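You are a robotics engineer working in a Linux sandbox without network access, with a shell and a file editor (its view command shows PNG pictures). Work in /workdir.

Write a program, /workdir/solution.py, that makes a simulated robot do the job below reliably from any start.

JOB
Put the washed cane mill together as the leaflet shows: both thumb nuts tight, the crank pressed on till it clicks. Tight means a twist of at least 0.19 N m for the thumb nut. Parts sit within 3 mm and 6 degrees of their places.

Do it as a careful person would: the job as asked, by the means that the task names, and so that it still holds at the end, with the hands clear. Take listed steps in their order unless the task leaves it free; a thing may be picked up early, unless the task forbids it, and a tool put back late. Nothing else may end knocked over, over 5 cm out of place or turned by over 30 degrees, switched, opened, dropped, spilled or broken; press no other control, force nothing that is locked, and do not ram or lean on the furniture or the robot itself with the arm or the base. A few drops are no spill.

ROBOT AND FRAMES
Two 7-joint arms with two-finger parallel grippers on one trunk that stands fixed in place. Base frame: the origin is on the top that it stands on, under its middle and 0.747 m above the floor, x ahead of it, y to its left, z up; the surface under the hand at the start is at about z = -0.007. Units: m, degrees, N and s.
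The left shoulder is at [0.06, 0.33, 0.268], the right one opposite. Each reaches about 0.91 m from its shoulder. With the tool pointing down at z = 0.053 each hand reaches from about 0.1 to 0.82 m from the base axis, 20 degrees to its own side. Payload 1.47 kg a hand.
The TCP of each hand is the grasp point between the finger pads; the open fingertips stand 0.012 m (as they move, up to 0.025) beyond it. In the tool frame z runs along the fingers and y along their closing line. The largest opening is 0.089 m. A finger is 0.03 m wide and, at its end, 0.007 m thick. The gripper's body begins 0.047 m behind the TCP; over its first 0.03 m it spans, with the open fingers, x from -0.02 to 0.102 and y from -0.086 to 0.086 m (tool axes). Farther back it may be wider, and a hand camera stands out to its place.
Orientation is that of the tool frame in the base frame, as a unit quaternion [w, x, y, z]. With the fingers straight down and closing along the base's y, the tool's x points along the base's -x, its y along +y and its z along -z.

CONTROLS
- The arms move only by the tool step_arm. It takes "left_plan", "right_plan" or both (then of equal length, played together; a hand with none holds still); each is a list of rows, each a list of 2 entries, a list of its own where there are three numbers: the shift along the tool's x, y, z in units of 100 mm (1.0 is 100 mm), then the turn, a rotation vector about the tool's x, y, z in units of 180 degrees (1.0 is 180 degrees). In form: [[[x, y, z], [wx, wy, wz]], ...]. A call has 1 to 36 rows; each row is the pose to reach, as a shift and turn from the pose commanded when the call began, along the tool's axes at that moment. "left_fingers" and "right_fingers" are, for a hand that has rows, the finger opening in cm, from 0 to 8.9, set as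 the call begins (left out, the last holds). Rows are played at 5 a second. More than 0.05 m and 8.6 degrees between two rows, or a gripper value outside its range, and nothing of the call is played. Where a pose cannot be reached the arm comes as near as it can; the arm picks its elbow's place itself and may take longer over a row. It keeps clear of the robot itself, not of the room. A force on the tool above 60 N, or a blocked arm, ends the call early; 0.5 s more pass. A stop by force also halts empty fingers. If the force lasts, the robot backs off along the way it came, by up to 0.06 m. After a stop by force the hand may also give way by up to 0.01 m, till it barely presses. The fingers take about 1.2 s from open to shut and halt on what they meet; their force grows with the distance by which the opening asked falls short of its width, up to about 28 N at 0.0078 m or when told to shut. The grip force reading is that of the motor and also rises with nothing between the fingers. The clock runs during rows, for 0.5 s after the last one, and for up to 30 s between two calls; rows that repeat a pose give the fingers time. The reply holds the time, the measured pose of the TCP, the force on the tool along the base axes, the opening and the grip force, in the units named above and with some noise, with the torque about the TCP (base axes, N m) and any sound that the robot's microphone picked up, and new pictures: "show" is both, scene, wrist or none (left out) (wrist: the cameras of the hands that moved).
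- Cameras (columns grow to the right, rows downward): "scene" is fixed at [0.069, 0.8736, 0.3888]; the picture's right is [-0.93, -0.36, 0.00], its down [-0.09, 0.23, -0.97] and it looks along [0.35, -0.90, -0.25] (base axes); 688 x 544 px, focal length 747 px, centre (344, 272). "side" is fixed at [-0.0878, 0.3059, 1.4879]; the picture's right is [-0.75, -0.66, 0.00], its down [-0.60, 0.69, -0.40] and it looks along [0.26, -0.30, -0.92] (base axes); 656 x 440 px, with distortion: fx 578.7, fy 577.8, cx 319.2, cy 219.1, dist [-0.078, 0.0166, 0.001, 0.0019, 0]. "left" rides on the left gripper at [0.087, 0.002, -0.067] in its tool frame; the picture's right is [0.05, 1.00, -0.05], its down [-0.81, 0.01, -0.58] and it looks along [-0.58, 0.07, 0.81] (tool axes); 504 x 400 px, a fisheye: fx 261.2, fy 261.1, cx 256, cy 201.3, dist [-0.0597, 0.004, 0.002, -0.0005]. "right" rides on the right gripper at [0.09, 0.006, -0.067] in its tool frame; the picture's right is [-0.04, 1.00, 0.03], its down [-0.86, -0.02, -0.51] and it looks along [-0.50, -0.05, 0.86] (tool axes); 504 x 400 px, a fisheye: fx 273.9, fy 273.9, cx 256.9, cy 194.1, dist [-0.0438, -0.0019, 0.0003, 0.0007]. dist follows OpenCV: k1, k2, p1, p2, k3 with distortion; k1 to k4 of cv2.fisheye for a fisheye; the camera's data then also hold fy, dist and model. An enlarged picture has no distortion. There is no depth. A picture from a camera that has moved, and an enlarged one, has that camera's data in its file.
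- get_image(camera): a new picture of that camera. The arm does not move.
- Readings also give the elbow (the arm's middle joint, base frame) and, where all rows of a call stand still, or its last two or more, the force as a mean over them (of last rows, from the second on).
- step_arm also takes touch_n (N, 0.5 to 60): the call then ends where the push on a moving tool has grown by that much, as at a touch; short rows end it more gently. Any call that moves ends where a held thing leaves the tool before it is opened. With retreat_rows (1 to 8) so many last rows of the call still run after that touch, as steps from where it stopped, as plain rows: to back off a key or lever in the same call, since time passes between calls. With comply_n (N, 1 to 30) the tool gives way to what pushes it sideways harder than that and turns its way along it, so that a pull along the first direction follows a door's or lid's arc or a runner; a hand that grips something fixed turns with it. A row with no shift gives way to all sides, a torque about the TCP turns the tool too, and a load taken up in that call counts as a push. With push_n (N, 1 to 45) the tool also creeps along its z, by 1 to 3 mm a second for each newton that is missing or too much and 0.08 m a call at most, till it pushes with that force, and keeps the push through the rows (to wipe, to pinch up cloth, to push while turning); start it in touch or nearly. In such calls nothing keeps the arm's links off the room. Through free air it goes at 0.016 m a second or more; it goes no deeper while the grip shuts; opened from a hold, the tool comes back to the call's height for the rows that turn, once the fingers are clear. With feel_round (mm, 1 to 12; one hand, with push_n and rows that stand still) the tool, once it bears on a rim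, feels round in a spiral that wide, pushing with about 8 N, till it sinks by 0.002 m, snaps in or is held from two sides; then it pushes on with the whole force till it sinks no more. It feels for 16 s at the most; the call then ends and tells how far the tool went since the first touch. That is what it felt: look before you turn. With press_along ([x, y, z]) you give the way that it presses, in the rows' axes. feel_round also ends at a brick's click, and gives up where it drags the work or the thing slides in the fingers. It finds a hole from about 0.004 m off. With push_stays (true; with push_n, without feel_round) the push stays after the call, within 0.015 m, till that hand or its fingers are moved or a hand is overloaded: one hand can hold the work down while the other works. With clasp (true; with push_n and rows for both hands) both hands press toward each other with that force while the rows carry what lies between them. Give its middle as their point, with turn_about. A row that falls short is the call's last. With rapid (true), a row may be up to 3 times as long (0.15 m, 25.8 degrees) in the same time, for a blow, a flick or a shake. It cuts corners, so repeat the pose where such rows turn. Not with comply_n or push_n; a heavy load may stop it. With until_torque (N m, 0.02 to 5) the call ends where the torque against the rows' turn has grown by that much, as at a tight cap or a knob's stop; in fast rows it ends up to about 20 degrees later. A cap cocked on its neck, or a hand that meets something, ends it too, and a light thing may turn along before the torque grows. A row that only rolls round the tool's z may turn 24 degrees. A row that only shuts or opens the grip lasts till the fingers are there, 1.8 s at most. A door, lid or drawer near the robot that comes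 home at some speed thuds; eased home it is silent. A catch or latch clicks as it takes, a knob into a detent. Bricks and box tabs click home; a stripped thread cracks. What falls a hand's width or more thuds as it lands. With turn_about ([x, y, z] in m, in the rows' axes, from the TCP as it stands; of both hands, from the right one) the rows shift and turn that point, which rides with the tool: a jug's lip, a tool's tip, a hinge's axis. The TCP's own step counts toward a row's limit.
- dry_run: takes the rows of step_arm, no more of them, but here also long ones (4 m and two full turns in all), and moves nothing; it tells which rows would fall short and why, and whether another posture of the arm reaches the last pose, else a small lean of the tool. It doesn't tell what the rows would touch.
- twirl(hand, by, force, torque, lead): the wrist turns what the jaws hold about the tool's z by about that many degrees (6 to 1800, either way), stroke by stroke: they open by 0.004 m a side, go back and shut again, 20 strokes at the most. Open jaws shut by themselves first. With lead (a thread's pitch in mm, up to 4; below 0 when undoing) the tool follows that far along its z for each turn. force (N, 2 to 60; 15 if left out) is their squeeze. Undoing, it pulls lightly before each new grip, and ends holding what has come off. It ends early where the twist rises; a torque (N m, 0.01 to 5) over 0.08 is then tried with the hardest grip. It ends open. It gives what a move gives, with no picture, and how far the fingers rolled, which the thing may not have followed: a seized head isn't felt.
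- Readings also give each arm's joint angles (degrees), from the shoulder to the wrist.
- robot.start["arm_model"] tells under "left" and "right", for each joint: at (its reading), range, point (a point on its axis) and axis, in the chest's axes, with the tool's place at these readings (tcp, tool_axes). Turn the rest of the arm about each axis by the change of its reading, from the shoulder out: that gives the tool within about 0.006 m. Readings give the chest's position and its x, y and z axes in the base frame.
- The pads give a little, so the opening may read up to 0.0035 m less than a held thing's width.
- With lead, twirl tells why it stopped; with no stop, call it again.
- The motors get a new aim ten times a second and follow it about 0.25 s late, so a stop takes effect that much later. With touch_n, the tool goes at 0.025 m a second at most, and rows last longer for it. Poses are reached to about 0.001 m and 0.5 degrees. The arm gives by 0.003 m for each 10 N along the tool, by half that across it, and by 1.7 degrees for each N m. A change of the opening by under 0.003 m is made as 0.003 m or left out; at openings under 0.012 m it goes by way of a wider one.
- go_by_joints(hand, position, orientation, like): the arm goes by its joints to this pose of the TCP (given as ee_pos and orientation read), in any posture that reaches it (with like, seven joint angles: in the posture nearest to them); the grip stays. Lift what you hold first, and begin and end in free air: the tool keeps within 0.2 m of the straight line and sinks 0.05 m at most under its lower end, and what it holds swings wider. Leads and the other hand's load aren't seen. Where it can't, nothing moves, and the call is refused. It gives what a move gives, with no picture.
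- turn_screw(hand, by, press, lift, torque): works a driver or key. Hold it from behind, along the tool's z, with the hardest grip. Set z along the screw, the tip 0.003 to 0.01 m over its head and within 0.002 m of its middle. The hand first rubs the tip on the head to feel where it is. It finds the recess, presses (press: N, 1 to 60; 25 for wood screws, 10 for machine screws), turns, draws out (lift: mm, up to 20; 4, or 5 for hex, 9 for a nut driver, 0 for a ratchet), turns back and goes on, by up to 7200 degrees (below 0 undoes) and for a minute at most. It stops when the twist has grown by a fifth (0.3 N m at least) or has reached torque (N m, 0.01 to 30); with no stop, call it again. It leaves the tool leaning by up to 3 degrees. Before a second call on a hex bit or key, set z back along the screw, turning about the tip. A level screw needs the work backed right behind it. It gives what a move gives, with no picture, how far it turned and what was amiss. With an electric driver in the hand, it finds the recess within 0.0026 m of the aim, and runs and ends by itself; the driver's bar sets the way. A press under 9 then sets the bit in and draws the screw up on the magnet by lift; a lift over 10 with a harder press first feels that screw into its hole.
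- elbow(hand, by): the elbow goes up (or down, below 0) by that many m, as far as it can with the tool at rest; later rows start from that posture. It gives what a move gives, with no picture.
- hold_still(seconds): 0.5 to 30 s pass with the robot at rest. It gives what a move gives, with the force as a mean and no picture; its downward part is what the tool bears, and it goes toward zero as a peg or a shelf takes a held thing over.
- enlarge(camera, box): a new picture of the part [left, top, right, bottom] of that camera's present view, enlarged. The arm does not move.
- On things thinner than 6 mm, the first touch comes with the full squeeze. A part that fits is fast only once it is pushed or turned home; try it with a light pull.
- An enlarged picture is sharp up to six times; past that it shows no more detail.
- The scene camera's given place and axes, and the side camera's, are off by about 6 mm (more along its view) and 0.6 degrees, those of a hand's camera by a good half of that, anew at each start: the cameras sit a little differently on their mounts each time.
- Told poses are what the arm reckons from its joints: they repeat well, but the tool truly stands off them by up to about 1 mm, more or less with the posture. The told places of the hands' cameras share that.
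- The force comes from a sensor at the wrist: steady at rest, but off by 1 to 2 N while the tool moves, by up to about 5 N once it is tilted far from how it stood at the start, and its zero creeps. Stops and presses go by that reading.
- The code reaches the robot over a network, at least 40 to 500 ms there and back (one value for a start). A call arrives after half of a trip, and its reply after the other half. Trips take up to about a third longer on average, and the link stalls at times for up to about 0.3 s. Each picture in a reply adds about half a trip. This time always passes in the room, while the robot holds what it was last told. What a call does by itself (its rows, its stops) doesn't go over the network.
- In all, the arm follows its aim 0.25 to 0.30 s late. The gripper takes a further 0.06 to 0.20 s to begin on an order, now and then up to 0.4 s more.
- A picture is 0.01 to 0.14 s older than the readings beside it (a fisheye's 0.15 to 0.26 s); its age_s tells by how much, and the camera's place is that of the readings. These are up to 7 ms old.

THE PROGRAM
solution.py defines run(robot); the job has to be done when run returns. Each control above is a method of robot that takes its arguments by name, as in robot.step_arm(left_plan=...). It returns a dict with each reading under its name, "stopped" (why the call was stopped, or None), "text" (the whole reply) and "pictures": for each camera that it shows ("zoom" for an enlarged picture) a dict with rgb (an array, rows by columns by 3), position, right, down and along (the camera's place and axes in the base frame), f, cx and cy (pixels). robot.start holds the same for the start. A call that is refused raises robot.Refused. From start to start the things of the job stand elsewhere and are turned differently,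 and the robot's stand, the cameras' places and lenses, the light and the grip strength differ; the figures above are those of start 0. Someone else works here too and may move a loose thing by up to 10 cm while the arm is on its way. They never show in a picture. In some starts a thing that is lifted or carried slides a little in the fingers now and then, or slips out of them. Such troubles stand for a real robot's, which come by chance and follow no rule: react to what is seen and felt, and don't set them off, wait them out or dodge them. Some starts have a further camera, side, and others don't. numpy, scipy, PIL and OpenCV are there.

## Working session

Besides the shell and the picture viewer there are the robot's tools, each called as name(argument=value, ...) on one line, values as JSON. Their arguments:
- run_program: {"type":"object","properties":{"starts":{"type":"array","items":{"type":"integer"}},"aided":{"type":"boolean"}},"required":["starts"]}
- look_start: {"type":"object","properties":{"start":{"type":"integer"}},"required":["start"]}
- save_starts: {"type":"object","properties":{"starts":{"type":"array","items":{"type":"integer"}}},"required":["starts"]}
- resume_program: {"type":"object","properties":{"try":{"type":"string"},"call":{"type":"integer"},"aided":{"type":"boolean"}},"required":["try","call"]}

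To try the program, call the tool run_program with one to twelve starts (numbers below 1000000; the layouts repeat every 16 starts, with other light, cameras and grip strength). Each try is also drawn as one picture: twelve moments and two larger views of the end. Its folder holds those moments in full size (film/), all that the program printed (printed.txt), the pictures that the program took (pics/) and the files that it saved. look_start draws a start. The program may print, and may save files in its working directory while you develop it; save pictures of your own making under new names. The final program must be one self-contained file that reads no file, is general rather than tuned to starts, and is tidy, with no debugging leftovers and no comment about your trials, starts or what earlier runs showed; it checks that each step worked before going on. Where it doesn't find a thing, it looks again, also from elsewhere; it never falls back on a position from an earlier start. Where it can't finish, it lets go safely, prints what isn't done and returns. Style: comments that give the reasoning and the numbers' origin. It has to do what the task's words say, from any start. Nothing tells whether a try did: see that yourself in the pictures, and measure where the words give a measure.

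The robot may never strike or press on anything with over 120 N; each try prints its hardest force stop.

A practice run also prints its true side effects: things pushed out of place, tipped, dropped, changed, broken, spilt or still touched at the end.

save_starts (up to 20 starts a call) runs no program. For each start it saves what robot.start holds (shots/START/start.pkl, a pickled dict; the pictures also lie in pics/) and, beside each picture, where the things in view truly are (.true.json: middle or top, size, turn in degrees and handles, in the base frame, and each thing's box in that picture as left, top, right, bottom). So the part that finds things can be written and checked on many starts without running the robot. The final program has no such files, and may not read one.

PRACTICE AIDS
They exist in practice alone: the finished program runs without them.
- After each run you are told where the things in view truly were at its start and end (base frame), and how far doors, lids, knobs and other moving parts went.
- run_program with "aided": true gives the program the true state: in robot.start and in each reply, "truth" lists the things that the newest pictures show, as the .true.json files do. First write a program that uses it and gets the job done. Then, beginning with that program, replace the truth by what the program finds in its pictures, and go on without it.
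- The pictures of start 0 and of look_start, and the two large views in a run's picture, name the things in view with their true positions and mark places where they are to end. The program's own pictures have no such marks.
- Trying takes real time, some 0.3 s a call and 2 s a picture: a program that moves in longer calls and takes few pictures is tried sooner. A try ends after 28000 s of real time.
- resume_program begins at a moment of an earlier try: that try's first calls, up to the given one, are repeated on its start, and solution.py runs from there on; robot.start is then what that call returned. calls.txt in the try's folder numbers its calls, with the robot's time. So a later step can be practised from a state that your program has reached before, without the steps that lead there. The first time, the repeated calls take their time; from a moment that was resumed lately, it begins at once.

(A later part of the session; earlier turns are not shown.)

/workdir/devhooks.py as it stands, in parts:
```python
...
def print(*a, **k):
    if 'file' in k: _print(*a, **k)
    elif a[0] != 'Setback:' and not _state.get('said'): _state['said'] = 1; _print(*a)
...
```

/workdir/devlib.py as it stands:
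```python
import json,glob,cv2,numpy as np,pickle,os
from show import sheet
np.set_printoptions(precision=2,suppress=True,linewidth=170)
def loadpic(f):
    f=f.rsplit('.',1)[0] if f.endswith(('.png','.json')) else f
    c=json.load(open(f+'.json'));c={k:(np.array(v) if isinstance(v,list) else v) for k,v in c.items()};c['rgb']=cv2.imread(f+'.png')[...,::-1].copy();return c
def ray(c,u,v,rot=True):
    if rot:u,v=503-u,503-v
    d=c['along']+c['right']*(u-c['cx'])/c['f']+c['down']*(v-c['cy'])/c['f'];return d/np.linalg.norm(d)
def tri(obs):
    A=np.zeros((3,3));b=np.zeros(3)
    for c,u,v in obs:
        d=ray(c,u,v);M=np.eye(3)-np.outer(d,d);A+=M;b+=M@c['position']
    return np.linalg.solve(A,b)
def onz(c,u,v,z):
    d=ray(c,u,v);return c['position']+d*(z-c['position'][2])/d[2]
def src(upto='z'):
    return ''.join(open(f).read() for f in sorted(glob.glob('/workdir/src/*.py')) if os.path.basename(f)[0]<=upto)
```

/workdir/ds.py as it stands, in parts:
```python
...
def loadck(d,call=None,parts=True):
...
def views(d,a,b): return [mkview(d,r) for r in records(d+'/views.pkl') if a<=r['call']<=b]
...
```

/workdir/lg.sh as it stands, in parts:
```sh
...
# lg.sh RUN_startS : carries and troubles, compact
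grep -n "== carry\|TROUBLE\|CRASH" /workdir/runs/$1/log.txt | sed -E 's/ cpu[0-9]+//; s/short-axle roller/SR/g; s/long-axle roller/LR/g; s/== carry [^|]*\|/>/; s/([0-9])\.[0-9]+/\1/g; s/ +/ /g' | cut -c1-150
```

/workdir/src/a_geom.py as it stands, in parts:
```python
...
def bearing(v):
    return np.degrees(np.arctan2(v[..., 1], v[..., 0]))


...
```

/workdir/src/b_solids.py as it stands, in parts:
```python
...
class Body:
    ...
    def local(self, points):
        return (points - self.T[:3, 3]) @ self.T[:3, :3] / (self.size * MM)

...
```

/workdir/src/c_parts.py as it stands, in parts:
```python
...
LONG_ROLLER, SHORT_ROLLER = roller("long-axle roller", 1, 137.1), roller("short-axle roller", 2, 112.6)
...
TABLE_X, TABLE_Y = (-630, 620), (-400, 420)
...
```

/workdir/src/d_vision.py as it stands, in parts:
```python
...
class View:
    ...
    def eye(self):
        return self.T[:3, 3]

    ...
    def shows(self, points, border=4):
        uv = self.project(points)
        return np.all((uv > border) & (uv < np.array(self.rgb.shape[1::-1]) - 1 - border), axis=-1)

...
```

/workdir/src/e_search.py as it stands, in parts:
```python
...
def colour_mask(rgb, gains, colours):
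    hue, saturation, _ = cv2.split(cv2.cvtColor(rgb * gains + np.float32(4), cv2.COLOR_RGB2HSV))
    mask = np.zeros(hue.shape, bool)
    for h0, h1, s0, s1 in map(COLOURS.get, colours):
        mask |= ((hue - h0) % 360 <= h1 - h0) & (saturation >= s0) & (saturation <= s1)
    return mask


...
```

```bash
cd /workdir && cat src/g_scene.py; cat ds.py
```

```text
# ----------------------------------------------------------------------------
# What is known to stand on the table
# ----------------------------------------------------------------------------

DOUBT = 0.87        # a find counts for less if seen from one side only, or if it came to nothing before
FAINT, LIKELY, SURE = 0.4, 0.52, 0.72       # likenesses: real parts reach 0.6 to 0.95, chance matches seldom 0.5


class Scene:
    def __init__(self):
        self.mill, self.parts, self.furniture = None, [], [WALL]
        self.lost = []      # where parts were last seen that have not been looked for since
        self.doubts = []    # finds that came to nothing

    @property
    def level(self):
        return self.mill.T[2, 3] if self.mill else 0.0

    @property
    def ceiling(self):
        """The height that clears the studs (0.16 m) and whatever has been fitted so far, by the 0.05 m that a swing may sink."""
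        return max([self.level + 0.165] + [part.world(part.shape.corners)[:, 2].max() for part in self.parts if part.fitted]) + 0.05

    def fixtures(self):
        fixed = [Body(shape, np.eye(4)) for shape in STANDS]
        if mill := self.mill:
            fixed += [Body(shape, mill.T @ shift(np.multiply(middle, MM)), mill.size) for middle, shape in BOARDS]
            fixed += [mill, *(Body(shape, mill.T) for shape in self.furniture)]
        return fixed

    def find_leaflet(self, views):
        """The leaflet's stand may be in a hand's way. Its foot is the long line at which the table turns white."""
        x, y = np.meshgrid(np.arange(-60, TABLE_X[1] - 4, 2), np.arange(150, 290, 2))
        ground = apply(self.mill.T, np.stack([x, y, 0 * x], -1).reshape(-1, 3) * MM)
        whiteness = np.ma.masked_all((len(views), len(ground)))
        for row, view in zip(whiteness, views):
            seen = view.visible(ground, [self.mill])
            u, v = view.project(ground[seen]).round().astype(int).T
            row[seen] = view.rgb[v, u].min(1)
        whiteness = np.ma.median(whiteness, axis=0).reshape(x.shape)
        rim = (whiteness[3:] > whiteness[:-3] + 45).filled(False)
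        xs, ys = x[0, rim.any(0)], y[rim.argmax(0) + 2, 0][rim.any(0)]
        on_line = max((np.abs(ys - at - slope * (xs - 330)) < 4 for at in y[:, 0] for slope in np.arange(-0.2, 0.2, 0.01)), key=np.sum)
        log('leaflet', on_line.sum())  #D
        if on_line.sum() > 60:
            # Chance finds further along the line stand alone; the sheet's own lie close together.
            on_line &= np.sum(np.abs(xs - xs[on_line, None]) < 60, axis=0) > 18
            foot, ends = np.polyfit(xs[on_line], ys[on_line], 1), xs[on_line][[0, -1]] + (-8, 8)
            log(ends, np.polyval(foot, ends))  #D
            corners = [(end - foot[0] * back, np.polyval(foot, end) + back, up) for end in ends for back, up in LEAFLET_SECTION]
            self.stand = corners  #D
            self.furniture = [WALL, Shape([Convex(corners)], step=10)]

    def bodies(self, *without):
        return [body for body in self.fixtures() + self.parts if body not in without]

    def room(self, middles, radii, bodies, enough=0.01, table=True):
        """The narrowest gap between each set of balls and the table or the bodies, counted up to `enough`."""
        points, reach = middles.reshape(-1, 3), np.broadcast_to(radii, middles.shape[:-1]).ravel()
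        gaps = np.minimum(points[:, 2] - (self.level if table else -np.inf) - reach, enough)
        low, high = (points.T - reach - enough), (points.T + reach + enough)
        for body in bodies:
            corners = body.world(body.shape.corners)
            near = np.flatnonzero(low[2] < corners[:, 2].max())
            for i in (1, 0):
                near = near[(low[i, near] < corners[:, i].max()) & (high[i, near] > corners[:, i].min())]
            if len(near):
                gaps[near] = np.minimum(gaps[near], body.distance(points[near]) - reach[near])
        return gaps.reshape(middles.shape[:-1]).min(-1)

    def lay_down(self, part, eye):
        """One picture hardly tells how far off a small part is: slide it along the line of sight till it rests."""
        ray = (eye - part.middle) / (eye - part.middle)[2]
        hull = part.world(part.shape.skin)
        lifts = self.level - hull[:, 2].min() + np.arange(0, 0.055, 0.0015)
        sunk = -self.room(hull + lifts[:, None, None] * ray, 0.0, self.fixtures(), enough=0)
        # Brushing a wall is no reason to lift it onto the wall.
        best = np.argmin(sunk + lifts / 4)
        part.T = shift(lifts[best] * ray) @ part.T
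        return sunk[best] < 0.005

    def short_of(self, kind):
        return kind.count - sum(part.kind is kind for part in self.parts)

    def loose(self):
        return [part for part in self.parts if not part.fitted]

    def forget(self, part):
        self.parts.remove(part)
        self.lost.append(np.r_[part.middle[:2], self.level])
        self.doubts.append(part)

    def on_table(self, point, border=0):
        x, y, _ = self.mill.local(point)
        return TABLE_X[0] + border < x < TABLE_X[1] - border and TABLE_Y[0] + border < y < TABLE_Y[1] - border

    def showing(self, part, views, share=0.5):
        """Of the pictures that show so much of the part, the best one from each standpoint."""
        core, others = part.world(part.shape.core[:50]), self.bodies(part)
        ranked = sorted(((view.visible(core, others).mean(), i) for i, view in enumerate(views) if view.shows(part.middle)))
        return list({tuple(views[i].eye.round(2)): views[i] for seen, i in ranked if seen > share}.values())[-3:]

    def likeness(self, part, views, reach=0.004, give=(0.005, 0.005, 0.002), lean=(6, 6, 10), axes=np.eye(3), instead_of=None):
        """Fits the part to the pictures, and tells how well its edges and its colour are borne out."""
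        others, tints = self.bodies(part, instead_of), []
        fit(part, views, others, reach, give, lean, axes)
        if part.kind.turns == TEETH:
            # Teeth that start far out of step don't pull into step by themselves.
            trials = [Body(part.shape, part.T @ turn(Z, third * 120 / TEETH), part.size) for third in (-1, 1)]
            for trial in trials:
                fit(trial, views, others, 0.002, give, lean, axes)
            vars(part).update(vars(max(part, *trials, key=lambda body: body.evidence)))
        core = part.world(part.shape.core[:50])
        for view in views:
            u, v = view.project(core[view.visible(core, others)]).round().astype(int).T
            if len(u):
                tints.append(colour_mask(view.rgb[None, v, u], view.gains, part.kind.colours).mean())
        part.likeness = part.support * min(np.mean(tints or [0]) / 0.6, 1)
        return part.likeness

    def still_there(self, part, views):
        """False if the pictures show the part's place without it. If it has shifted a little, that is noted."""
        if not (views := self.showing(part, views, 0.7)):
            return True
        seen = Part(part.kind, part.T, part.size)
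        self.likeness(seen, views, give=(0.005, 0.005, 0.001), lean=(2, 2, 10), instead_of=part)
        if seen.likeness < LIKELY or norm(seen.middle - part.middle) > 0.002: log('review', part.kind.name, seen.likeness, 'was', part.likeness, (seen.middle - part.middle) / MM)  #D
        if seen.likeness > LIKELY:
            part.T = seen.T
            part.square_up()
        # In the hand's shadow a dark part shows only faintly.
        return seen.likeness > FAINT / 2

    def true_twin(self, part, views):
        """The part as it was just fitted, or its twin if that explains clearly more edges."""
        if twin := part.twin():
            self.likeness(twin, views, reach=0.002, instead_of=part)
            if twin.evidence > part.evidence + 0.02 * part.seen:
                return twin
        return part

    def examine(self, score, rivals, eye, views, fallen):
        """The rival pose that explains most edges. What matches well in one picture only may stand or lean on something."""
        rivals = [part for part in rivals[:4] if self.lay_down(part, eye)]
        raised = [Part(part.kind, shift(lift * unit(eye - part.middle)) @ part.T, part.size)
                  for part in rivals[:1] for lift in (0.006, 0.012, 0.019)]
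        leaning = [Part(part.kind, turn(20 * way * axis, about=part.middle) @ part.T, part.size)
                   for part in (rivals[:1] + raised) * fallen for axis in (X, Y) for way in (-1, 1)]
        tried = []
        for parts, freedom in ((rivals, ()), (raised, ()), (leaning, (0.012, (0.015,) * 3, (15,) * 3))):
            tried += [part for part in parts if self.likeness(part, self.showing(part, views), *freedom) > 0.6 * LIKELY]
            if score < 0.6 or any(part.likeness > SURE for part in tried):
                break
        if not tried:
            return None
        best = max(tried, key=lambda part: part.evidence)
        views = self.showing(best, views)
        best = self.true_twin(best, views)
        doubts = sum(part.kind is best.kind and norm(part.middle - best.middle) < 0.008 for part in self.doubts)
        best.likeness *= DOUBT ** (doubts + (len(views) < 2))
        return best

    def recognise(self, views, fallen=False):
        """Adds the missing parts that these pictures show. What fell may have knocked others aside, so those are checked first."""
        for part in self.loose():
            if not self.still_there(part, views):
                self.forget(part)
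        wanted, found, tried = [kind for kind in KINDS if self.short_of(kind)], [], []
        places = [(score, rivals, view.eye) for view in views
                  for score, rivals in search(view, wanted, self.level + 0.003, self.mill.size, fallen) if score > 0.45]
        for score, rivals, eye in sorted(places, key=lambda place: -place[0]):
            first, sure = rivals[0], [part for part in found if part.likeness > SURE]
            if (self.on_table(first.middle) and sum(part.kind is first.kind for part in sure) < self.short_of(first.kind)
                    and sum(kind is first.kind and norm(middle - first.middle) < 0.015 for kind, middle in tried) < 2
                    and self.lay_down(first, eye) and not any(map(first.overlaps, self.parts + sure))):
                tried.append((first.kind, first.middle))
                found += filter(None, [self.examine(score, rivals, eye, views, fallen)])
        self.found = found  #D
        for part in sorted(found, key=lambda part: -part.likeness):
            if part.likeness > LIKELY and self.short_of(part.kind) and not any(map(part.overlaps, self.parts)):
                part.square_up()
                self.parts.append(part)
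                log('found', part.kind.name, part.likeness, part.middle / MM, 'tilt', angle(part.T[:3, 2], Z))  #D


# dev: load a run's views. from ds import *  (execs all of src)
from devlib import *
import sys,time
exec(src())
def log(*a): pass
NAMES={'flanged bush':BUSH,'long-axle roller':LONG_ROLLER,'short-axle roller':SHORT_ROLLER,'feed plate':FEED_PLATE,'tasting cup':CUP,'juice strainer':STRAINER,'juice chute':CHUTE,'mill top plate':TOP_PLATE,'thumb nut':NUT}
def records(f):
    out=[]
    with open(f,'rb') as h:
        while True:
            try: out.append(pickle.load(h))
            except EOFError: return out
def mkview(d,r,C=None,gains=None):
    rgb=cv2.imread(sorted(glob.glob(d+'/pics/*_zoom.png'),key=lambda f:int(os.path.basename(f).split('_')[0]))[r['n']-1])[...,::-1].copy()
    v=View(dict(rgb=rgb,f=r['f'],cx=r['cx'],cy=r['cy']),r['C'] if C is None else C,ARMS[r['side']].screens(r['T'],r['w']),r['gains'] if gains is None else gains);v.n=r['n'];v.r=r;return v
def truth(n):
    T={}
    for f in glob.glob(f'shots/{n}/pics/*.true.json'):
        for t in json.load(open(f))['things']:
            if t['name'] in NAMES:T[t['name'],tuple(t['centre'])]=t
    return list(T.values())
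class Rob:
    def __init__(s,n): s.start=pickle.load(open(f'shots/{n}/start.pkl','rb'))
ARMS={s:Arm(Rob(0),s) for s in('left','right')}
SURVEYS={0:'runs/013_start0',**{n:f'runs/016_start{n}' for n in(1,2,3,4,5,7,8,9,27,12,13,14)}}
def survey(n):
    d=SURVEYS[n];c=pickle.load(open(d+'/cal.pkl','rb'));sc=Scene();sc.mill=Part(MILL,c['M'],c['size'])
    return sc,[mkview(d,r) for r in records(d+'/views.pkl') if r['n'] in c['survey']]
def overlay(v,bodies,others=(),col=(255,0,255),im=None):
    im=v.rgb.copy() if im is None else im
    for b in bodies:
        p,_=v.edges_of(b,[o for o in others if o is not b])
        for u in v.project(b.world(p)): im[int(round(u[1])),int(round(u[0]))]=col
    return im
def cropv(v,middle,r,bodies=(),others=(),S=300):
    u=v.project(np.array(middle));s=S/2/(r*v.pixels_per_metre(np.array(middle)))
    im=cv2.warpAffine(v.rgb,np.array([[s,0,S/2-s*u[0]],[0,s,S/2-s*u[1]]]),(S,S),flags=cv2.INTER_CUBIC)
    for b,c in zip(bodies,[(255,0,255),(0,255,255),(255,255,255)]*9):
        for w in (v.project(b.world(v.edges_of(b,[o for o in others if o is not b])[0]))-u)*s+S/2: cv2.circle(im,(int(w[0]+.5),int(w[1]+.5)),1 if S>=400 else 0,c,-1)
    return im
def loadck(d,call=None,parts=True):
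    cks=sorted(int(os.path.basename(f)[2:-4]) for f in glob.glob(d+'/ck*.pkl'))
    c=cks[0] if call is None else max(k for k in cks if k<=call)
    ck=pickle.load(open(f'{d}/ck{c}.pkl','rb'));sc=Scene();sc.mill=Part(MILL,ck['M'],ck['size']);K={k.name:k for k in KINDS}
    sc.stand = ck.get('stand') or [(x, 202 + y, z) for x in (119, 551) for y, z in LEAFLET_SECTION]; sc.furniture.append(Shape([Convex(sc.stand)], step=10))
    if parts:
        for k,T,fitted,like in ck['parts']:
            p=Part(K[k],T,ck['size']);p.fitted,p.likeness=fitted,like;sc.parts.append(p)
    sc.ck=ck;return sc
def views(d,a,b): return [mkview(d,r) for r in records(d+'/views.pkl') if a<=r['call']<=b]
def loadjob(d,call):
    n=int(d.split('start')[-1]);rob=Rob(0);rob.start.update(pickle.load(open(d+'/start.pkl','rb')))
    job=Job(rob);job.scene=sc=loadck(d,call);ck=sc.ck
    for s,i in zip(job.steps,ck['steps']): s.part=None if i is None else sc.parts[i]
    for a,x in zip(job.arms,ck['arms']): vars(a).update(x)
    return job,next((s for s in job.steps if not s.part),None)
```

```bash
cd /workdir && export OPENBLAS_NUM_THREADS=1 && cat > t_tmp.py <<'E'
from ds import *
d='runs/037_start28'
V=views(d,394,412)
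P=np.array([.5,.52,.03])
print([(v.r['call'],v.eye.round(2)) for v in V])
ims=[cv2.resize(v.rgb,(320,320),interpolation=cv2.INTER_AREA)[::-1,::-1] for v in V[:16:2]]
while len(ims)%4: ims.append(0*ims[0])
cv2.imwrite('v/a.png',np.vstack([np.hstack(ims[i:i+4]) for i in range(0,len(ims),4)])[...,::-1])
E
python3 t_tmp.py | cut -c1-700; sed -n '/^39[3-5] /p' runs/037_start28/calls.txt | cut -c1-200
```

```text
[(397, array([0.5 , 0.4 , 0.44])), (398, array([0.5 , 0.4 , 0.44])), (399, array([0.5 , 0.4 , 0.44])), (400, array([0.5 , 0.4 , 0.44])), (403, array([0.5 , 0.64, 0.44])), (404, array([0.5 , 0.64, 0.44])), (405, array([0.5 , 0.64, 0.44])), (406, array([0.5 , 0.64, 0.44])), (409, array([0.38, 0.52, 0.44])), (410, array([0.38, 0.52, 0.44])), (411, array([0.38, 0.52, 0.44])), (412, array([0.38, 0.52, 0.44]))]
393 643.5 s step_arm
394 647.1 s step_arm
395 648.6 s go_by_joints
```

View /workdir/v/a.png

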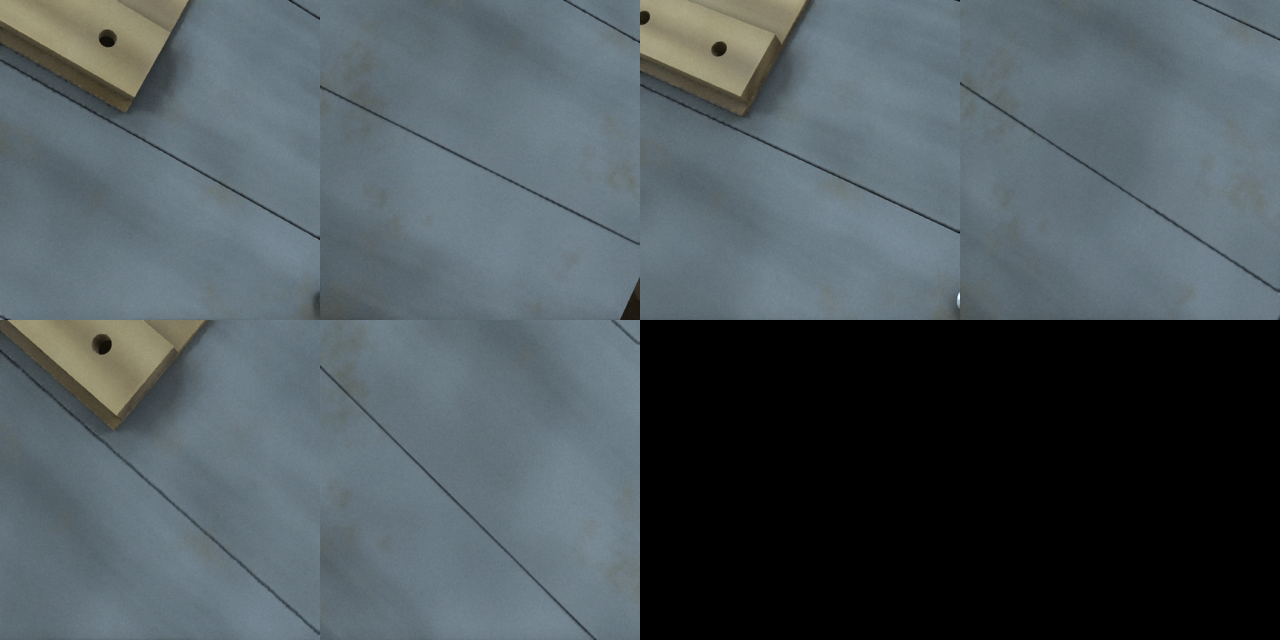

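```bash
cd /workdir && export OPENBLAS_NUM_THREADS=1 && cat > t_tmp.py <<'E'
from ds import *
d='runs/037_start28'
V=views(d,394,575)
sc=loadck(d,384)
print(sc.mill.T[:3,3],bearing(sc.mill.T[:3,0]),sc.mill.local(np.array([.5,.52,0])),TABLE_X,TABLE_Y)
out=[]
for v in V:
    m=colour_mask(v.rgb,v.gains,SHORT_ROLLER.colours[:1])
    out.append(v)
P=np.array([.4,.68,.03])
S=[v for v in V if v.shows(P)]
print([(v.r['call']) for v in S])
ims=[cv2.resize(v.rgb,(320,320),interpolation=cv2.INTER_AREA)[::-1,::-1] for v in S[:8]]
while len(ims)%4: ims.append(0*ims[0])
cv2.imwrite('v/a.png',np.vstack([np.hstack(ims[i:i+4]) for i in range(0,len(ims),4)])[...,::-1])
E
python3 t_tmp.py | cut -c1-700
```

```text
[ 0.33 -0.   -0.  ] -91.00830815622518 [-515.    156.75    0.92] (-630, 620) (-400, 420)
[398, 404, 406, 410, 416, 484, 562]
```

View /workdir/v/a.png

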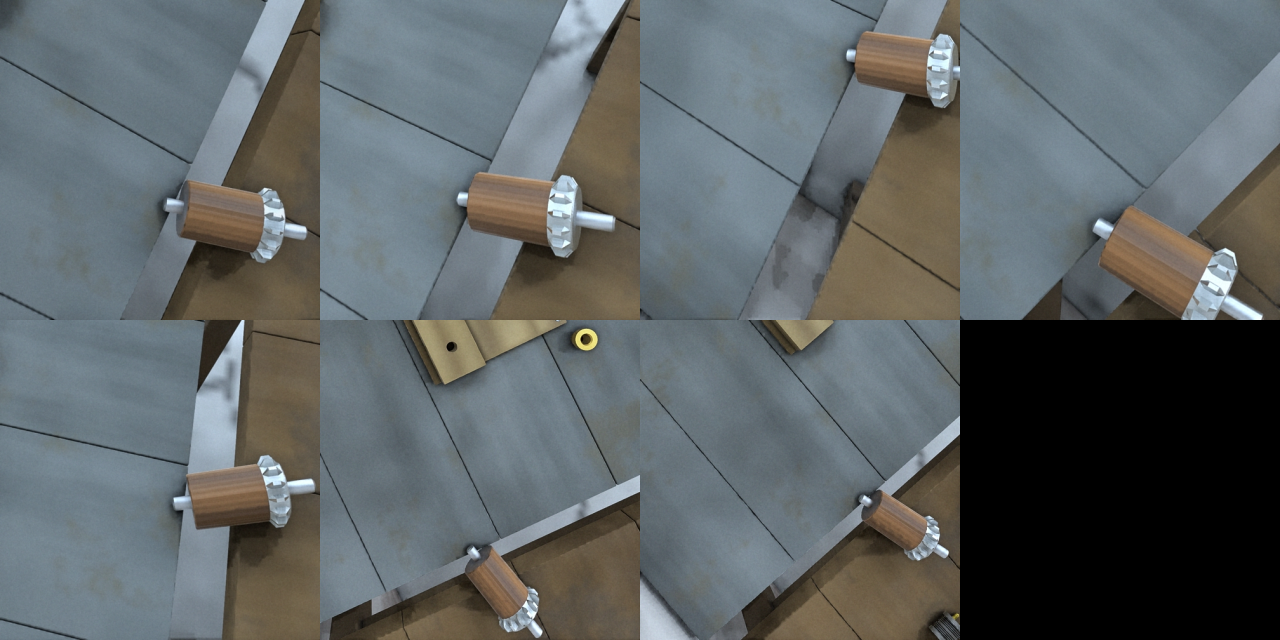

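```bash
cd /workdir && cat src/h_plan.py
```

```text
# ----------------------------------------------------------------------------
# Choosing grasps. Costs have no unit: 1 is a slight drawback, such as a tool
# that leans by 45 degrees.
# ----------------------------------------------------------------------------

HOP = 4.0           # the cost of setting a part down and taking it up anew
STEEPEST = 62       # leaning further, the wrist comes down on the table
RISES = np.array([0, 4, 9, 16, 25, 37, 52, 70, 92, 118, 150]) * MM


def spins(count):
    return np.array([turn(Z, 360 * i / count) for i in range(count)])


class Grasp:
    """The tool's pose in the part's frame. Turned round a part's own axis, it counts as the same grasp."""

    def __init__(self, grip, T, width, cost=0.0, final=True):
        self.grip, self.T, self.width, self.cost, self.final = grip, T, width, cost, final and grip.serves_to_fit(T)
        self.hand, self.opening = hand_balls(round(width / MM), grip.gap), width + 2 * grip.gap * MM


def turning_spots(kind, part, frame, width):
    """Offsets and depths at which a hand with these axes just clears the table in two of the part's rests.
    Parts that are lower than the pads are wide can be turned over only so."""
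    hand, hull = hand_balls(round(width / MM), GAP), apply(invert(frame), part.world(part.shape.hull))
    ups = [up for rest in kind.rests + kind.falls for up in (rest @ spins(1 if kind.turns == 1 else 2) @ frame)[:, 2, :3]
           if angle(up, -Z) < STEEPEST and abs(up[1]) < 0.5]
    for pair in map(np.array, itertools.combinations(np.unique(np.round(ups, 4), axis=0), 2)):
        if abs(np.linalg.det(pair[:, ::2])) > 0.5:
            heights = (pair @ hull.T).min(1) - (pair @ hand[:, :3].T - hand[:, 3]).min(1)
            for margins in itertools.product((0.0002, 0.001), repeat=2):
                yield (np.linalg.solve(pair[:, ::2], heights + margins) + (0, fingertip(width))) / MM


@functools.cache
def grasps_for(kind, size):
    """Every way of laying the pads on a grip's patch: from all round its closing line, off centre, deep and shallow."""
    part, found = Body(kind.shape, np.eye(4), size), []
    # A roller's teeth may stand anyhow, and the pads keep 4 mm below them.
    phases = [np.eye(4), *(shift(0.004 * Z) @ spins(4 * TEETH)[:4] if kind.turns == TEETH else ())]
    for grip in kind.grips:
        width, centre = grip.width * size * MM, part.world(grip.corners.mean(0))
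        patch = part.world(list(itertools.product(*(np.unique(np.linspace(a, b, 12)) for a, b in grip.corners.T))))
        hand = hand_balls(round(width / MM), 1)
        for degrees, flip in itertools.product(range(0, 360, 15), (0, 180) if kind.turns == 1 else (0,)):
            frame = shift(centre) @ turn(grip.closing, degrees) @ swing(Y, grip.closing) @ turn(Z, flip)
            q = apply(invert(frame), patch) / MM
            end = q[:, 2].max()
            depths = [depth for depth in (-2.5, 0, 2, 4.5, 8) if depth < end - 3] + [end - 1.5, end + 4]
            for firm, spots in ((True, itertools.product((0, -5.5, 5.5, -11, 11), depths)), (False, turning_spots(kind, part, frame, width))):
                for offset, depth in spots:
                    borne = q[(np.abs(q[:, 0] - offset) < 14) & (q[:, 2] < depth)]
                    T = frame @ shift((offset * MM, 0, depth * MM - fingertip(width)))
                    holds = len(borne) > len(q) / 4 if firm else len(borne) > 1 and borne[:, 2].min() < depth - 1.5
                    if holds and all(np.all(part.distance(apply(phase @ T, hand[:, :3])) > hand[:, 3] - 0.0003) for phase in phases):
                        # A long line of contact keeps the part from pivoting, and a deep one from shooting out.
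                        shallow = max(8 - (depth - borne[:, 2].min()), 0)
                        cost = abs(offset) / 12 + 8 / norm(np.ptp(borne, axis=0)) + shallow / 3 + depth / 200
                        found.append(Grasp(grip, T, width, cost, final=firm))
    return found


class Stop:
    """A pose that the part has on its way. Of the poses that look the same, any will do."""

    def __init__(self, T, turns, final=False):
        self.T, self.poses, self.final = T, T @ spins(turns), final


# The cost of a whole route, and its first leg: the arm takes the part with its tool at `tool` and brings it to `stop`.
Carry = collections.namedtuple("Carry", "cost planner arm grasp tool stop", defaults=[None] * 5)


def cheapest(carries):
    return min(carries, key=lambda carry: carry.cost, default=Carry(np.inf))


class Planner:
    """Finds the cheapest way for one part. Hands always come down and go up plumb, however the tool leans."""

    def __init__(self, crew, part, *ignored):
        self.scene, self.arms, self.part = crew.scene, crew.arms, part
        self.bodies = self.scene.bodies(part, *ignored)
        self.tippy = [other for other in self.scene.loose() if other in self.bodies and other.tippy]
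        # Teeth are brought into step later, by a slight turn of the wrist.
        self.turns = part.kind.turns if part.kind.turns in (1, 2) else 24

    def lift(self, T):
        return max(self.scene.ceiling - Part(self.part.kind, T, self.part.size).bottom, 0.06)

    def rough_costs(self, arm, stop, tools, hand):
        """What can be told at a glance: the lean, whether the arm is about long enough, and the table."""
        lean, flange = angle(tools[..., :3, 2], -Z), tools[..., :3, 3] - WRIST_BACK * tools[..., :3, 2] - arm.shoulder
        within = (lean < STEEPEST) & (norm(flange + self.lift(stop.T) * Z) < 0.71) & (norm(flange[..., :2]) > 0.15)
        above = (tools[..., 2, :3] @ np.swapaxes(hand[..., :3], -1, -2) - hand[..., None, :, 3]).min(-1) + tools[..., 2, 3] > self.scene.level
        above &= tools[..., 2, :] @ arm.mount[:, 3] > self.scene.level + 0.015
        return np.where(within & above & (np.abs(tools[..., 2, 1]) < 0.5), (lean / (20 if stop.final else 45)) ** 2, np.inf)

    def costs(self, arm, stop, grasp, slack=0.0):
        """The cost of this grasp at each of the stop's poses; endless where it can't be had. Slack lessens the clearances."""
        tools, lift, placed = stop.poses @ grasp.T, self.lift(stop.T), Body(self.part.shape, stop.T, self.part.size)
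        hand = grasp.hand - (0, 0, 0, slack)
        costs = self.rough_costs(arm, stop, tools, hand)
        for rises, bodies in ((RISES[:1], self.bodies), (RISES[:7], [placed]), (RISES[RISES < lift], self.bodies)):
            live = np.isfinite(costs)
            if not live.any():
                return costs
            swept = apply(tools[live], hand[:, :3]) + rises[:, None, None, None] * Z
            room = self.scene.room(swept, hand[:, 3], bodies, enough=0.008)
            costs[live] += np.where(room.min(0) < 0, np.inf, 0)
        costs[live] += 2 * (1 - room.mean(0) / 0.008)
        # What stands tall on a small foot falls at the least touch.
        costs[live] += 5 * (1 - self.scene.room(swept, hand[:, 3], self.tippy, enough=0.012, table=False).min(0) / 0.012)
        ends = np.array([tools[live], shift(lift * Z) @ tools[live]])
        joints, easy, _ = arm.posture(ends)
        middles, radii = arm.balls(ends, grasp.width, grasp.grip.gap)
        elbow_room = arm.elbow_room(middles, radii).min(0)
        camera_room = self.scene.room(middles[..., len(hand):, :], radii[len(hand):], self.bodies).min(0)
        # The robot itself refuses to come too close to its body, so a pose near that limit is at least worth a try.
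        free = easy.all(0) & (np.minimum(elbow_room + 0.007, camera_room) > -1.5 * slack)
        costs[live] += np.where(free, 2 * (1 - camera_room / 0.01) + np.interp(elbow_room, (-0.007, 0, 0.03), (6, 1, 0)), np.inf)
        costs[live] += ((joints[0] / [300, 1e3, 1e3, 1e3, 100, 1e3, 250]) ** 2).sum(-1)
        costs[live] += np.maximum(np.abs(joints[0, :, 3::3]) - (172, 150), 0).sum(-1) / 7      # near the joints' ends
        # From about 0.04 N m round their closing line, a part sags between the pads.
        lever = np.cross(placed.world(placed.shape.core.mean(0)) - placed.world(grasp.grip.corners.mean(0)), Z)
        costs[live] += (self.part.kind.weight * (tools[live][:, :3, 1] @ lever) / 0.03) ** 2
        # What went wrong once is likely to again.
        for T in arm.shunned:
            costs[live] += 3 * np.maximum(1 - norm(((ends - T) @ arm.mount)[..., :3, 3]).min(0) / 0.12, 0)
        # The camera should have a free line to the part.
        sight = np.linspace((tools[live] @ arm.mount)[:, :3, 3], placed.middle, 9, axis=1)[:, :-2]
        costs[live] += (1 + 2 * stop.final) * np.minimum(-self.scene.room(sight, 0.01, self.bodies, enough=0) / 0.01, 1)
        return costs

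    def has_headroom(self, stop):
        """Whether the part itself passes the loose ones. Neighbours often touch, so it may graze them."""
        skin = Body(self.part.shape, stop.T, self.part.size).world(self.part.shape.skin)
        loose = [body for body in self.bodies if body in self.scene.parts and not body.fitted]
        return self.scene.room(skin + np.arange(0.006, 0.15, 0.006)[:, None, None] * Z, 0.0, loose).min() > -0.0012

    def resting_stops(self, rests=None, above=0.0):
        """Ways to lay the part on the bare table, or just above it: at the freest spot in easy reach of each arm, and of both."""
        scene, part = self.scene, self.part
        spots = np.array([(x, y, scene.level + 0.004) for x in np.arange(0.1, 0.66, 0.02) for y in np.arange(-0.7, 0.7, 0.02)])
        spots = spots[[scene.on_table(spot, border=100) for spot in spots]]
        room = np.min([body.distance(spots, within=0.2) for body in scene.bodies()], axis=0) - part.radius
        stretch = np.array([np.abs(norm((spots - arm.shoulder)[:, :2]) - 0.4) for arm in self.arms])
        chosen = {np.argmax(np.where(room > 0.005, np.minimum(room, 0.09) - 2 * off ** 2, -9)) for off in (*stretch, stretch.max(0))}
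        stops = []
        for spot, rest in itertools.product(spots[list(chosen)], rests or part.kind.rests):
            for heading in range(0, 1 if rest[2, 2] > 0.999 and self.turns > 2 else 360, 45):
                lying = Body(part.shape, turn(Z, heading) @ rest, part.size)
                foot = np.r_[lying.middle[:2], lying.world(part.shape.hull)[:, 2].min()]
                stops.append(Stop(shift(np.r_[spot[:2], scene.level + above] - foot) @ lying.T, self.turns))
        return stops

    def shoves(self):
        """Ways to slide the part 70 mm with the backs of the shut fingers. The further from tall things it ends, the better."""
        scene, part, hand = self.scene, self.part, hand_balls(0, GAP)
        skin = part.world(part.shape.skin)
        height = part.bottom + min(np.ptp(skin[:, 2]) / 3, 0.007)       # low on the part, but just over the boards
        for heading in spins(24):
            across, way = heading[:3, :2].T
            moves = np.array([shift(length * way) for length in np.linspace(0, 0.07, 7)])
            stops, end = [Stop(move @ part.T, 1) for move in moves[::2]], apply(moves[-1], part.middle)
            if not scene.on_table(end, border=50) or scene.room(apply(moves[1:], skin), 0.0, self.bodies, table=False).min() < -0.001:
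                continue
            openness = min(body.distance(end[None] + 0.1 * Z, within=0.1)[0] for body in self.bodies)
            behind = part.middle - (dot(part.middle - skin, way).max() + 0.018) * way
            for lean, flip, offset, arm in itertools.product(range(-45, 46, 15), spins(2), (0, -0.006, 0.006, -0.012, 0.012), self.arms):
                tool = heading @ turn(Y, lean) @ flip @ DOWN
                low = apply(tool, hand[:, :3]) - hand[:, 3:] * Z
                foot = np.r_[low[low[:, 2] < low[:, 2].min() + 0.01, :2].mean(0), low[:, 2].min()]
                tool = shift(np.r_[behind[:2], height] + offset * across - foot) @ tool
                grasp = Grasp(part.kind.grips[0], invert(part.T) @ tool, 0)
                cost = np.mean([self.costs(arm, stop, grasp) for stop in stops]) + (abs(offset) - openness) / 0.01
                if np.isfinite(cost):
                    yield Carry(cost, self, arm, grasp, tool, stops[-1])

    def route(self, ends, between=()):
        """The first carry of the cheapest chain that leads to one of the ends.

        All grasps begin with their rough costs; only those on the route that looks best are examined, till it holds."""
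        start = Stop(shift(max(self.scene.level - self.part.bottom, 0) * Z) @ self.part.T, self.turns)
        grasps, stops = grasps_for(self.part.kind, self.part.size), [start, *between, *ends]
        poses, own = np.array([grasp.T for grasp in grasps]), np.array([grasp.cost + HOP for grasp in grasps])
        hands, final = np.array([grasp.hand for grasp in grasps]), np.array([grasp.final for grasp in grasps])
        table = np.full((len(stops), len(self.arms), len(grasps)), np.inf)
        for row, stop in zip(table, stops):
            if self.has_headroom(stop):
                tools = stop.poses @ poses[:, None]
                row[:] = [np.where(final | (not stop.final), self.rough_costs(arm, stop, tools, hands).min(1), np.inf) for arm in self.arms]
        carries, examined = np.array([(table + row + own).min((1, 2)) for row in table]), {}
        while len(examined) < 4000:
            total, before = dijkstra(carries, indices=0, return_predecessors=True)
            way = [len(stops) - len(ends) + np.argmin(total[-len(ends):])]
            if np.isinf(total[way[0]]):
                break
            while way[0]:
                way.insert(0, before[way[0]])
            used = [(s, *np.unravel_index(np.argmin(table[a] + table[b] + own), table.shape[1:]))
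                    for a, b in itertools.pairwise(way) for s in (a, b)]
            self.used, self.examined, self.stops = used, examined, stops  #D
            if all(key in examined for key in used):
                _, a, g = used[0]
                return Carry(total[way[-1]], self, self.arms[a], grasps[g], examined[used[0]] @ grasps[g].T, stops[way[1]])
            for s, a, g in set(used) - set(examined):
                costs = self.costs(self.arms[a], stops[s], grasps[g])
                table[s, a, g], examined[s, a, g] = costs.min(), stops[s].poses[costs.argmin()]
                carries[s] = carries[:, s] = (table + table[s] + own).min((1, 2))
        return Carry(np.inf)
```

```bash
cd /workdir && sed -n 314,500p runs/037_start9/log.txt | grep -v "home\|hold\|locate\|twirl" | sed -E 's/ cpu[0-9]+//' | cut -c1-150 | head -90
```

```text
[1023s c559] == carry bush in the top plate (middle) | bush [202.47 191.62   8.74] right cost 7.29 w 26.5 lean 0.0 0.03 final
[1059s c573] closed 26.3 for 26.54 [ 0.4 -0.6  0.6]
[1071s c582] host 0.9 136 [ 0.39 -0.24  0.11]
[1073s c583] try (0, 0)
[1083s c585] in 7.96 [-0.45  0.4  -0.9 ]
[1085s c586] in 7.96 [-0.65  0.28 -0.6 ]
[1085s c586] twist
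[1087s c587] pressed 4 [332.1 117.1 177. ] [-0.8 -0.7  3.3] [ 0.04  0.01 -0.08]
[1091s c590] in 7.26 [-0.56 -0.15 -1.1 ]
[1091s c590] twist
[1093s c591] pressed 4 [331.8 117.3 174.8] [0.  0.3 2.2] [0.01 0.01 0.02]
[1095s c592] in 5.06 [-0.51 -0.59 -1.  ]
[1095s c592] twist
[1097s c593] pressed 4 [331.4 117.3 168.3] [0.  0.1 0.1] [0.01 0.04 0.01]
[1099s c594] pressed 16 [331.9 118.9 167.2] [-3.4 -3.8 16.1] [-0.3   0.25 -0.02]
[1105s c599] firm 0.96 -0.04
[1108s c600] pressed 16 [332.1 118.2 167.2] [-1.6 -3.1 15.7] [-0.24  0.23  0.03]
[1114s c605] firm -0.04 -0.14
[1117s c609] sits bush 0.98 72 [-0.06  0.06  0.17] 0.28
[1176s c637] == carry bush in the top plate (left) | bush [194.5  259.13   8.73] left cost 11.9 w 26.5 lean 30.0 30.02 final
[1202s c646] closed 26.3 for 26.54 [ 0.   0.  -0.2]
[1216s c655] host 0.92 138 [-0.67 -0.13 -0.16]
[1217s c656] try (0, 0)
[1224s c657] in -1.96 [-0.11  0.07 -0.74]
[1227s c658] pressed 16 [336.2 167.6 170.8] [-1.2  3.1 15.3] [0.21 0.01 0.03]
[1230s c661] firm 0.24 -0.86
[1233s c662] pressed 16 [335.8 168.  171.1] [-0.9  0.6 14.4] [0.24 0.08 0.02]
[1236s c665] firm -0.86 -0.86
[1240s c669] sits bush 1.0 83 [0.32 0.16 0.02] 0.3
[1256s c679] == carry bush in the top plate (right) | bush [114.77 448.51   8.52] left cost 12.21 w 26.5 lean 30.0 30.02 final
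[1278s c688] closed 25.5 for 26.54 [ 0.4 -0.7 -0.3]
[1296s c698] host 0.94 135 [-0.3  -0.47 -0.29]
[1298s c699] try (0, 0)
[1305s c700] in -1.61 [-0.81 -0.02 -0.69]
[1308s c701] pressed 16 [332.1  59.6 171. ] [-3.3  5.  17.7] [ 0.03  0.18 -0.01]
[1310s c703] firm 0.59 -0.02
[1313s c704] pressed 16 [332.   59.8 171.3] [-2.9  2.7 17.1] [0.01 0.16 0.02]
[1316s c707] firm -0.02 -0.01
[1319s c711] sits bush 1.0 75 [-0.12  0.79  0.13] 0.3
[1322s c712] == carry thumb nut tight on its stud (left) | thumb nut [422.74   0.68   7.99] left cost 5.17 w 28.2 lean 0.0 0.03 final
[1340s c721] closed 28.1 for 28.24 [ 0.1 -0.3 -0.3]
[1355s c730] host 0.87 102 [ 0.07  0.1  -0.11]
[1357s c731] try (0, 0)
[1360s c732] in -3.99 [ 0.16 -0.16 -0.5 ]
[1504s c739] == carry thumb nut tight on its stud (right) | thumb nut [ 465.34 -392.19    6.68] right cost 5.22 w 28.2 lean 0.0 0.03 final
[1534s c751] closed 28.1 for 28.24 [0.  0.6 0.5]
[1548s c760] host 0.73 58 [ 0.07  0.22 -0.12]
[1549s c761] try (0, 0)
[1553s c762] in -4.24 [ 0.27  0.07 -0.4 ]
[1701s c770] via 1 -6.03
[1722s c781] == carry crank clicked onto the long axle | crank [ 143.71 -165.15    8.63] left cost 14.55 w 18.9 lean 29.75 60.11 [0.14 0.05 0.  ]
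[1745s c790] closed 18.9 for 18.93 [ 0.2 -0.7 -0.4]
[1772s c801] down [ 0.16 -0.14 -1.19] [ 0.1 -0.4 -0.5]
[1777s c803] == carry crank clicked onto the long axle | crank [140.31  -0.15  25.73] right cost 5.98 w 13.9 lean 10.41 15.02 final
[1808s c815] closed 15.2 for 13.92 [-0.1 -0.3  1. ]
[1821s c824] host 0.88 70 [-0.83  0.02  0.12]
[1823s c825] try (0, 0)
[1827s c826] in -5.89 [0.33 0.21 0.43]
[1839s c832] press 20 [0.83 1.13 1.99]  [0.1 0.3 1.4]
[1846s c834] press 32 [-0.37 -0.07  1.99]  [-0.3  0.2  1.6]
[1854s c836] press 44 [0.13 0.13 0.89] heard: snap [ 0.1 -0.5  1.2]
[1857s c837] via 2 8.0
[1868s c844] sits crank 0.66 599 [ 0.16  0.2  -0.31] 2.81
[1874s c846] END
```

```bash
cd /workdir && sed -n '/^class Step/,$p' src/c_parts.py; grep -n "BUSH =" -A4 src/c_parts.py; grep -n "^CRANK =" -A8 src/c_parts.py;  grep -n "^TOP_PLATE =" -A6 src/c_parts.py
```

```text
class Step:
    """One part's place in the mill's frame and, in mm above that: where it can meet a rim, what the hand aims for,
    and how proud it may seem while still in the hand (the job allows 3 in the end)."""

    def __init__(self, kind, where, place, *rims, aim=-2, proud=2.2):
        self.kind, self.name, self.place = kind, f"{kind.name} {where}", np.array(place)
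        self.rims, self.aim, self.proud = np.array(rims), aim, proud
        self.snug = kind in (BUSH, FEED_PLATE, CHUTE)     # too light to sink home in a close fit
        self.part = None    # the part, once it is seen to sit there


def leaflet():
    sides, plate_top = ("middle", "left", "right"), POST_TOP + PLATE
    roller_foot = DECK + FLANGE - STUB
    rollers = list(zip((LONG_ROLLER, SHORT_ROLLER, SHORT_ROLLER), sides, ROLLERS_X))
    return [*(Step(BUSH, f"in the base ({side})", (x, 0, DECK - SHANK), SHANK) for _, side, x in rollers),
            *(Step(kind, f"in its bush ({side})", (x, 0, roller_foot), STUB) for kind, side, x in rollers),
            Step(FEED_PLATE, "in the wide slot", FEED_SLOT, SLOT_DEPTH, proud=5),
            Step(CUP, "in its seat", (*SEAT, SEAT_FLOOR), 7),
            Step(STRAINER, "on the cup", (*SEAT, SEAT_FLOOR + CUP_HEIGHT - SPIGOT), SPIGOT),
            Step(CHUTE, "in the small slot", CHUTE_SLOT, SLOT_DEPTH, proud=5),
            Step(TOP_PLATE, "on the posts", (0, 0, POST_TOP), STUD_TOP - POST_TOP),
            *(Step(BUSH, f"in the top plate ({side})", (x, 0, plate_top - SHANK),
                   roller_foot + kind.shape.high[2] - plate_top + SHANK, SHANK) for kind, side, x in rollers),
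            *(Step(NUT, f"tight on its stud ({side})", (x, 0, plate_top), STUD_TOP - plate_top, proud=10.5)
              for side, x in zip(sides[1:], POSTS_X)),
            Step(CRANK, "clicked onto the long axle", (0, 0, roller_foot + LONG_ROLLER.shape.high[2] - HUB_BORE),
                 HUB_BORE, aim=6, proud=12)]


# What is fixed to the table round the mill, in the mill's frame. The two draining boards grow with the kit,
# about middles that stay put.
BOARDS = (
    ((-291.2, -19.3, 0),
     Shape([box((-118.5, 118.5), (-90.2, 90.2), (-20, BOARD)), box((-118.5, 118.5), (27.8, 84.8), (3, 22))], step=5)),
    ((308.1, 17.3, 0),
     Shape([box((-133, 134.5), (-105.5, 107.5), (-20, BOARD)), box((-35.3, -12), (51.5, 79.6), (3, 13.4)),
            box((104, 130), (82.1, 95.1), (3, 19.8)), box((106, 124.4), (52.5, 59.7), (3, 20.3)),
            box((-87.4, -78), (-105, -56), (3, 15.1)), box((73.6, 83), (-105, -56), (3, 15.1)),
            box((20.5, 77.2), (58.6, 72.5), (3, 18.9))], [slot((24, 73.7), (62.1, 69.1), (BOARD, 18.9))], step=5)))
WALL = Shape([box((-1000, 1000), (440, 540), (0, 1200))], step=50)
LEAFLET_SECTION = ((0, 0), (154, 275), (170, 0))     # its stand, from the foot back and up
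TABLE_X, TABLE_Y = (-630, 620), (-400, 420)
# The robot's own feet, columns and camera pole, in the base frame.
STANDS = (*(Shape([box((-25, 145), (y - 63, y + 63), (-20, 2)), rod(64, -10, 330, 60, y)], step=10) for y in (-330, 330)),
          Shape([rod(60, -10, 40), Convex([(x + back, y, z) for x in (-35, 35) for y in (-30, 30)
                                           for back, z in ((0, 0), (-95, 820))])], step=10))


75:BUSH = Kind("bush", 6, Shape([Lathe([(6.15, 0), (8.38, 0), (9.46, 1.1), (9.46, SHANK), (13.23, SHANK), (13.23, 18.94),
76-                                     (7.35, 18.94), (6.15, 17.7)])], step=1.5),
77-            ("yellow",), 0, [Z, X, (1, 0, 0.37)], [-Z],
78-            [Grip(Y, 26.5, (0, 0, SHANK), (0, 0, 18.9)), Grip(Y, 18.9, (0, 0, 1), (0, 0, 10), final=False)])
79-LONG_ROLLER, SHORT_ROLLER = roller("long-axle roller", 1, 137.1), roller("short-axle roller", 2, 112.6)
103:CRANK = Kind("crank", 1, Shape([Lathe([(7.3, 0), (12.27, 0), (12.27, HUB), (0, HUB), (0, HUB_BORE), (6, HUB_BORE), (6, 1.3)]),
104-                                box((9, 111.9), (-6.95, 6.95), (8.0, 15.3)),
105-                                Lathe([(0, 15.3), (9.45, 15.3), (9.45, 56.4), (6.6, 59.2), (0, 59.2)], shift((102.6, 0, 0)))]),
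106-             ("red", "brown"), 1, [(-0.028, 1, 0), (-0.028, -1, 0), (-0.08, 0, 1)], [],
107-             [Grip(Y, 13.9, (22, 0, 8), (54, 0, 15.3)), Grip(X, 18.9, (102.6, 0, 22), (102.6, 0, 56), final=False),
108-              Grip(Z, 7.4, (35, -7, 11.65), (70, 7, 11.65), final=False), Grip(Y, 13.9, (56, 0, 8), (88, 0, 15.3), final=False)], weight=0.8)
109-KINDS = (BUSH, LONG_ROLLER, SHORT_ROLLER, FEED_PLATE, CUP, STRAINER, CHUTE, TOP_PLATE, NUT, CRANK)
110-
111-
95:TOP_PLATE = Kind("top plate", 1, Shape([box((-121.2, 121.2), (-19.8, 19.8), (0, PLATE))],
96-                                       [*(bore(10.1, 0, PLATE, x) for x in ROLLERS_X),
97-                                        *(bore(4.58, 0, PLATE, x) for x in POSTS_X)], step=3),
98-                 ("green",), 2, [Z], [], [Grip(Y, 39.7, (-16, 0, 0), (16, 0, PLATE))])
99-NUT = Kind("thumb nut", 2, Shape([Lathe([(4.05, 0), (8.4, 0), (8.4, 4.9), (13.45, 4.9), (13.45, 15.17), (4.05, 15.17)])],
100-                                 step=1.5),
101-           ("grey",), 0, [Z], [-Z, X],
```

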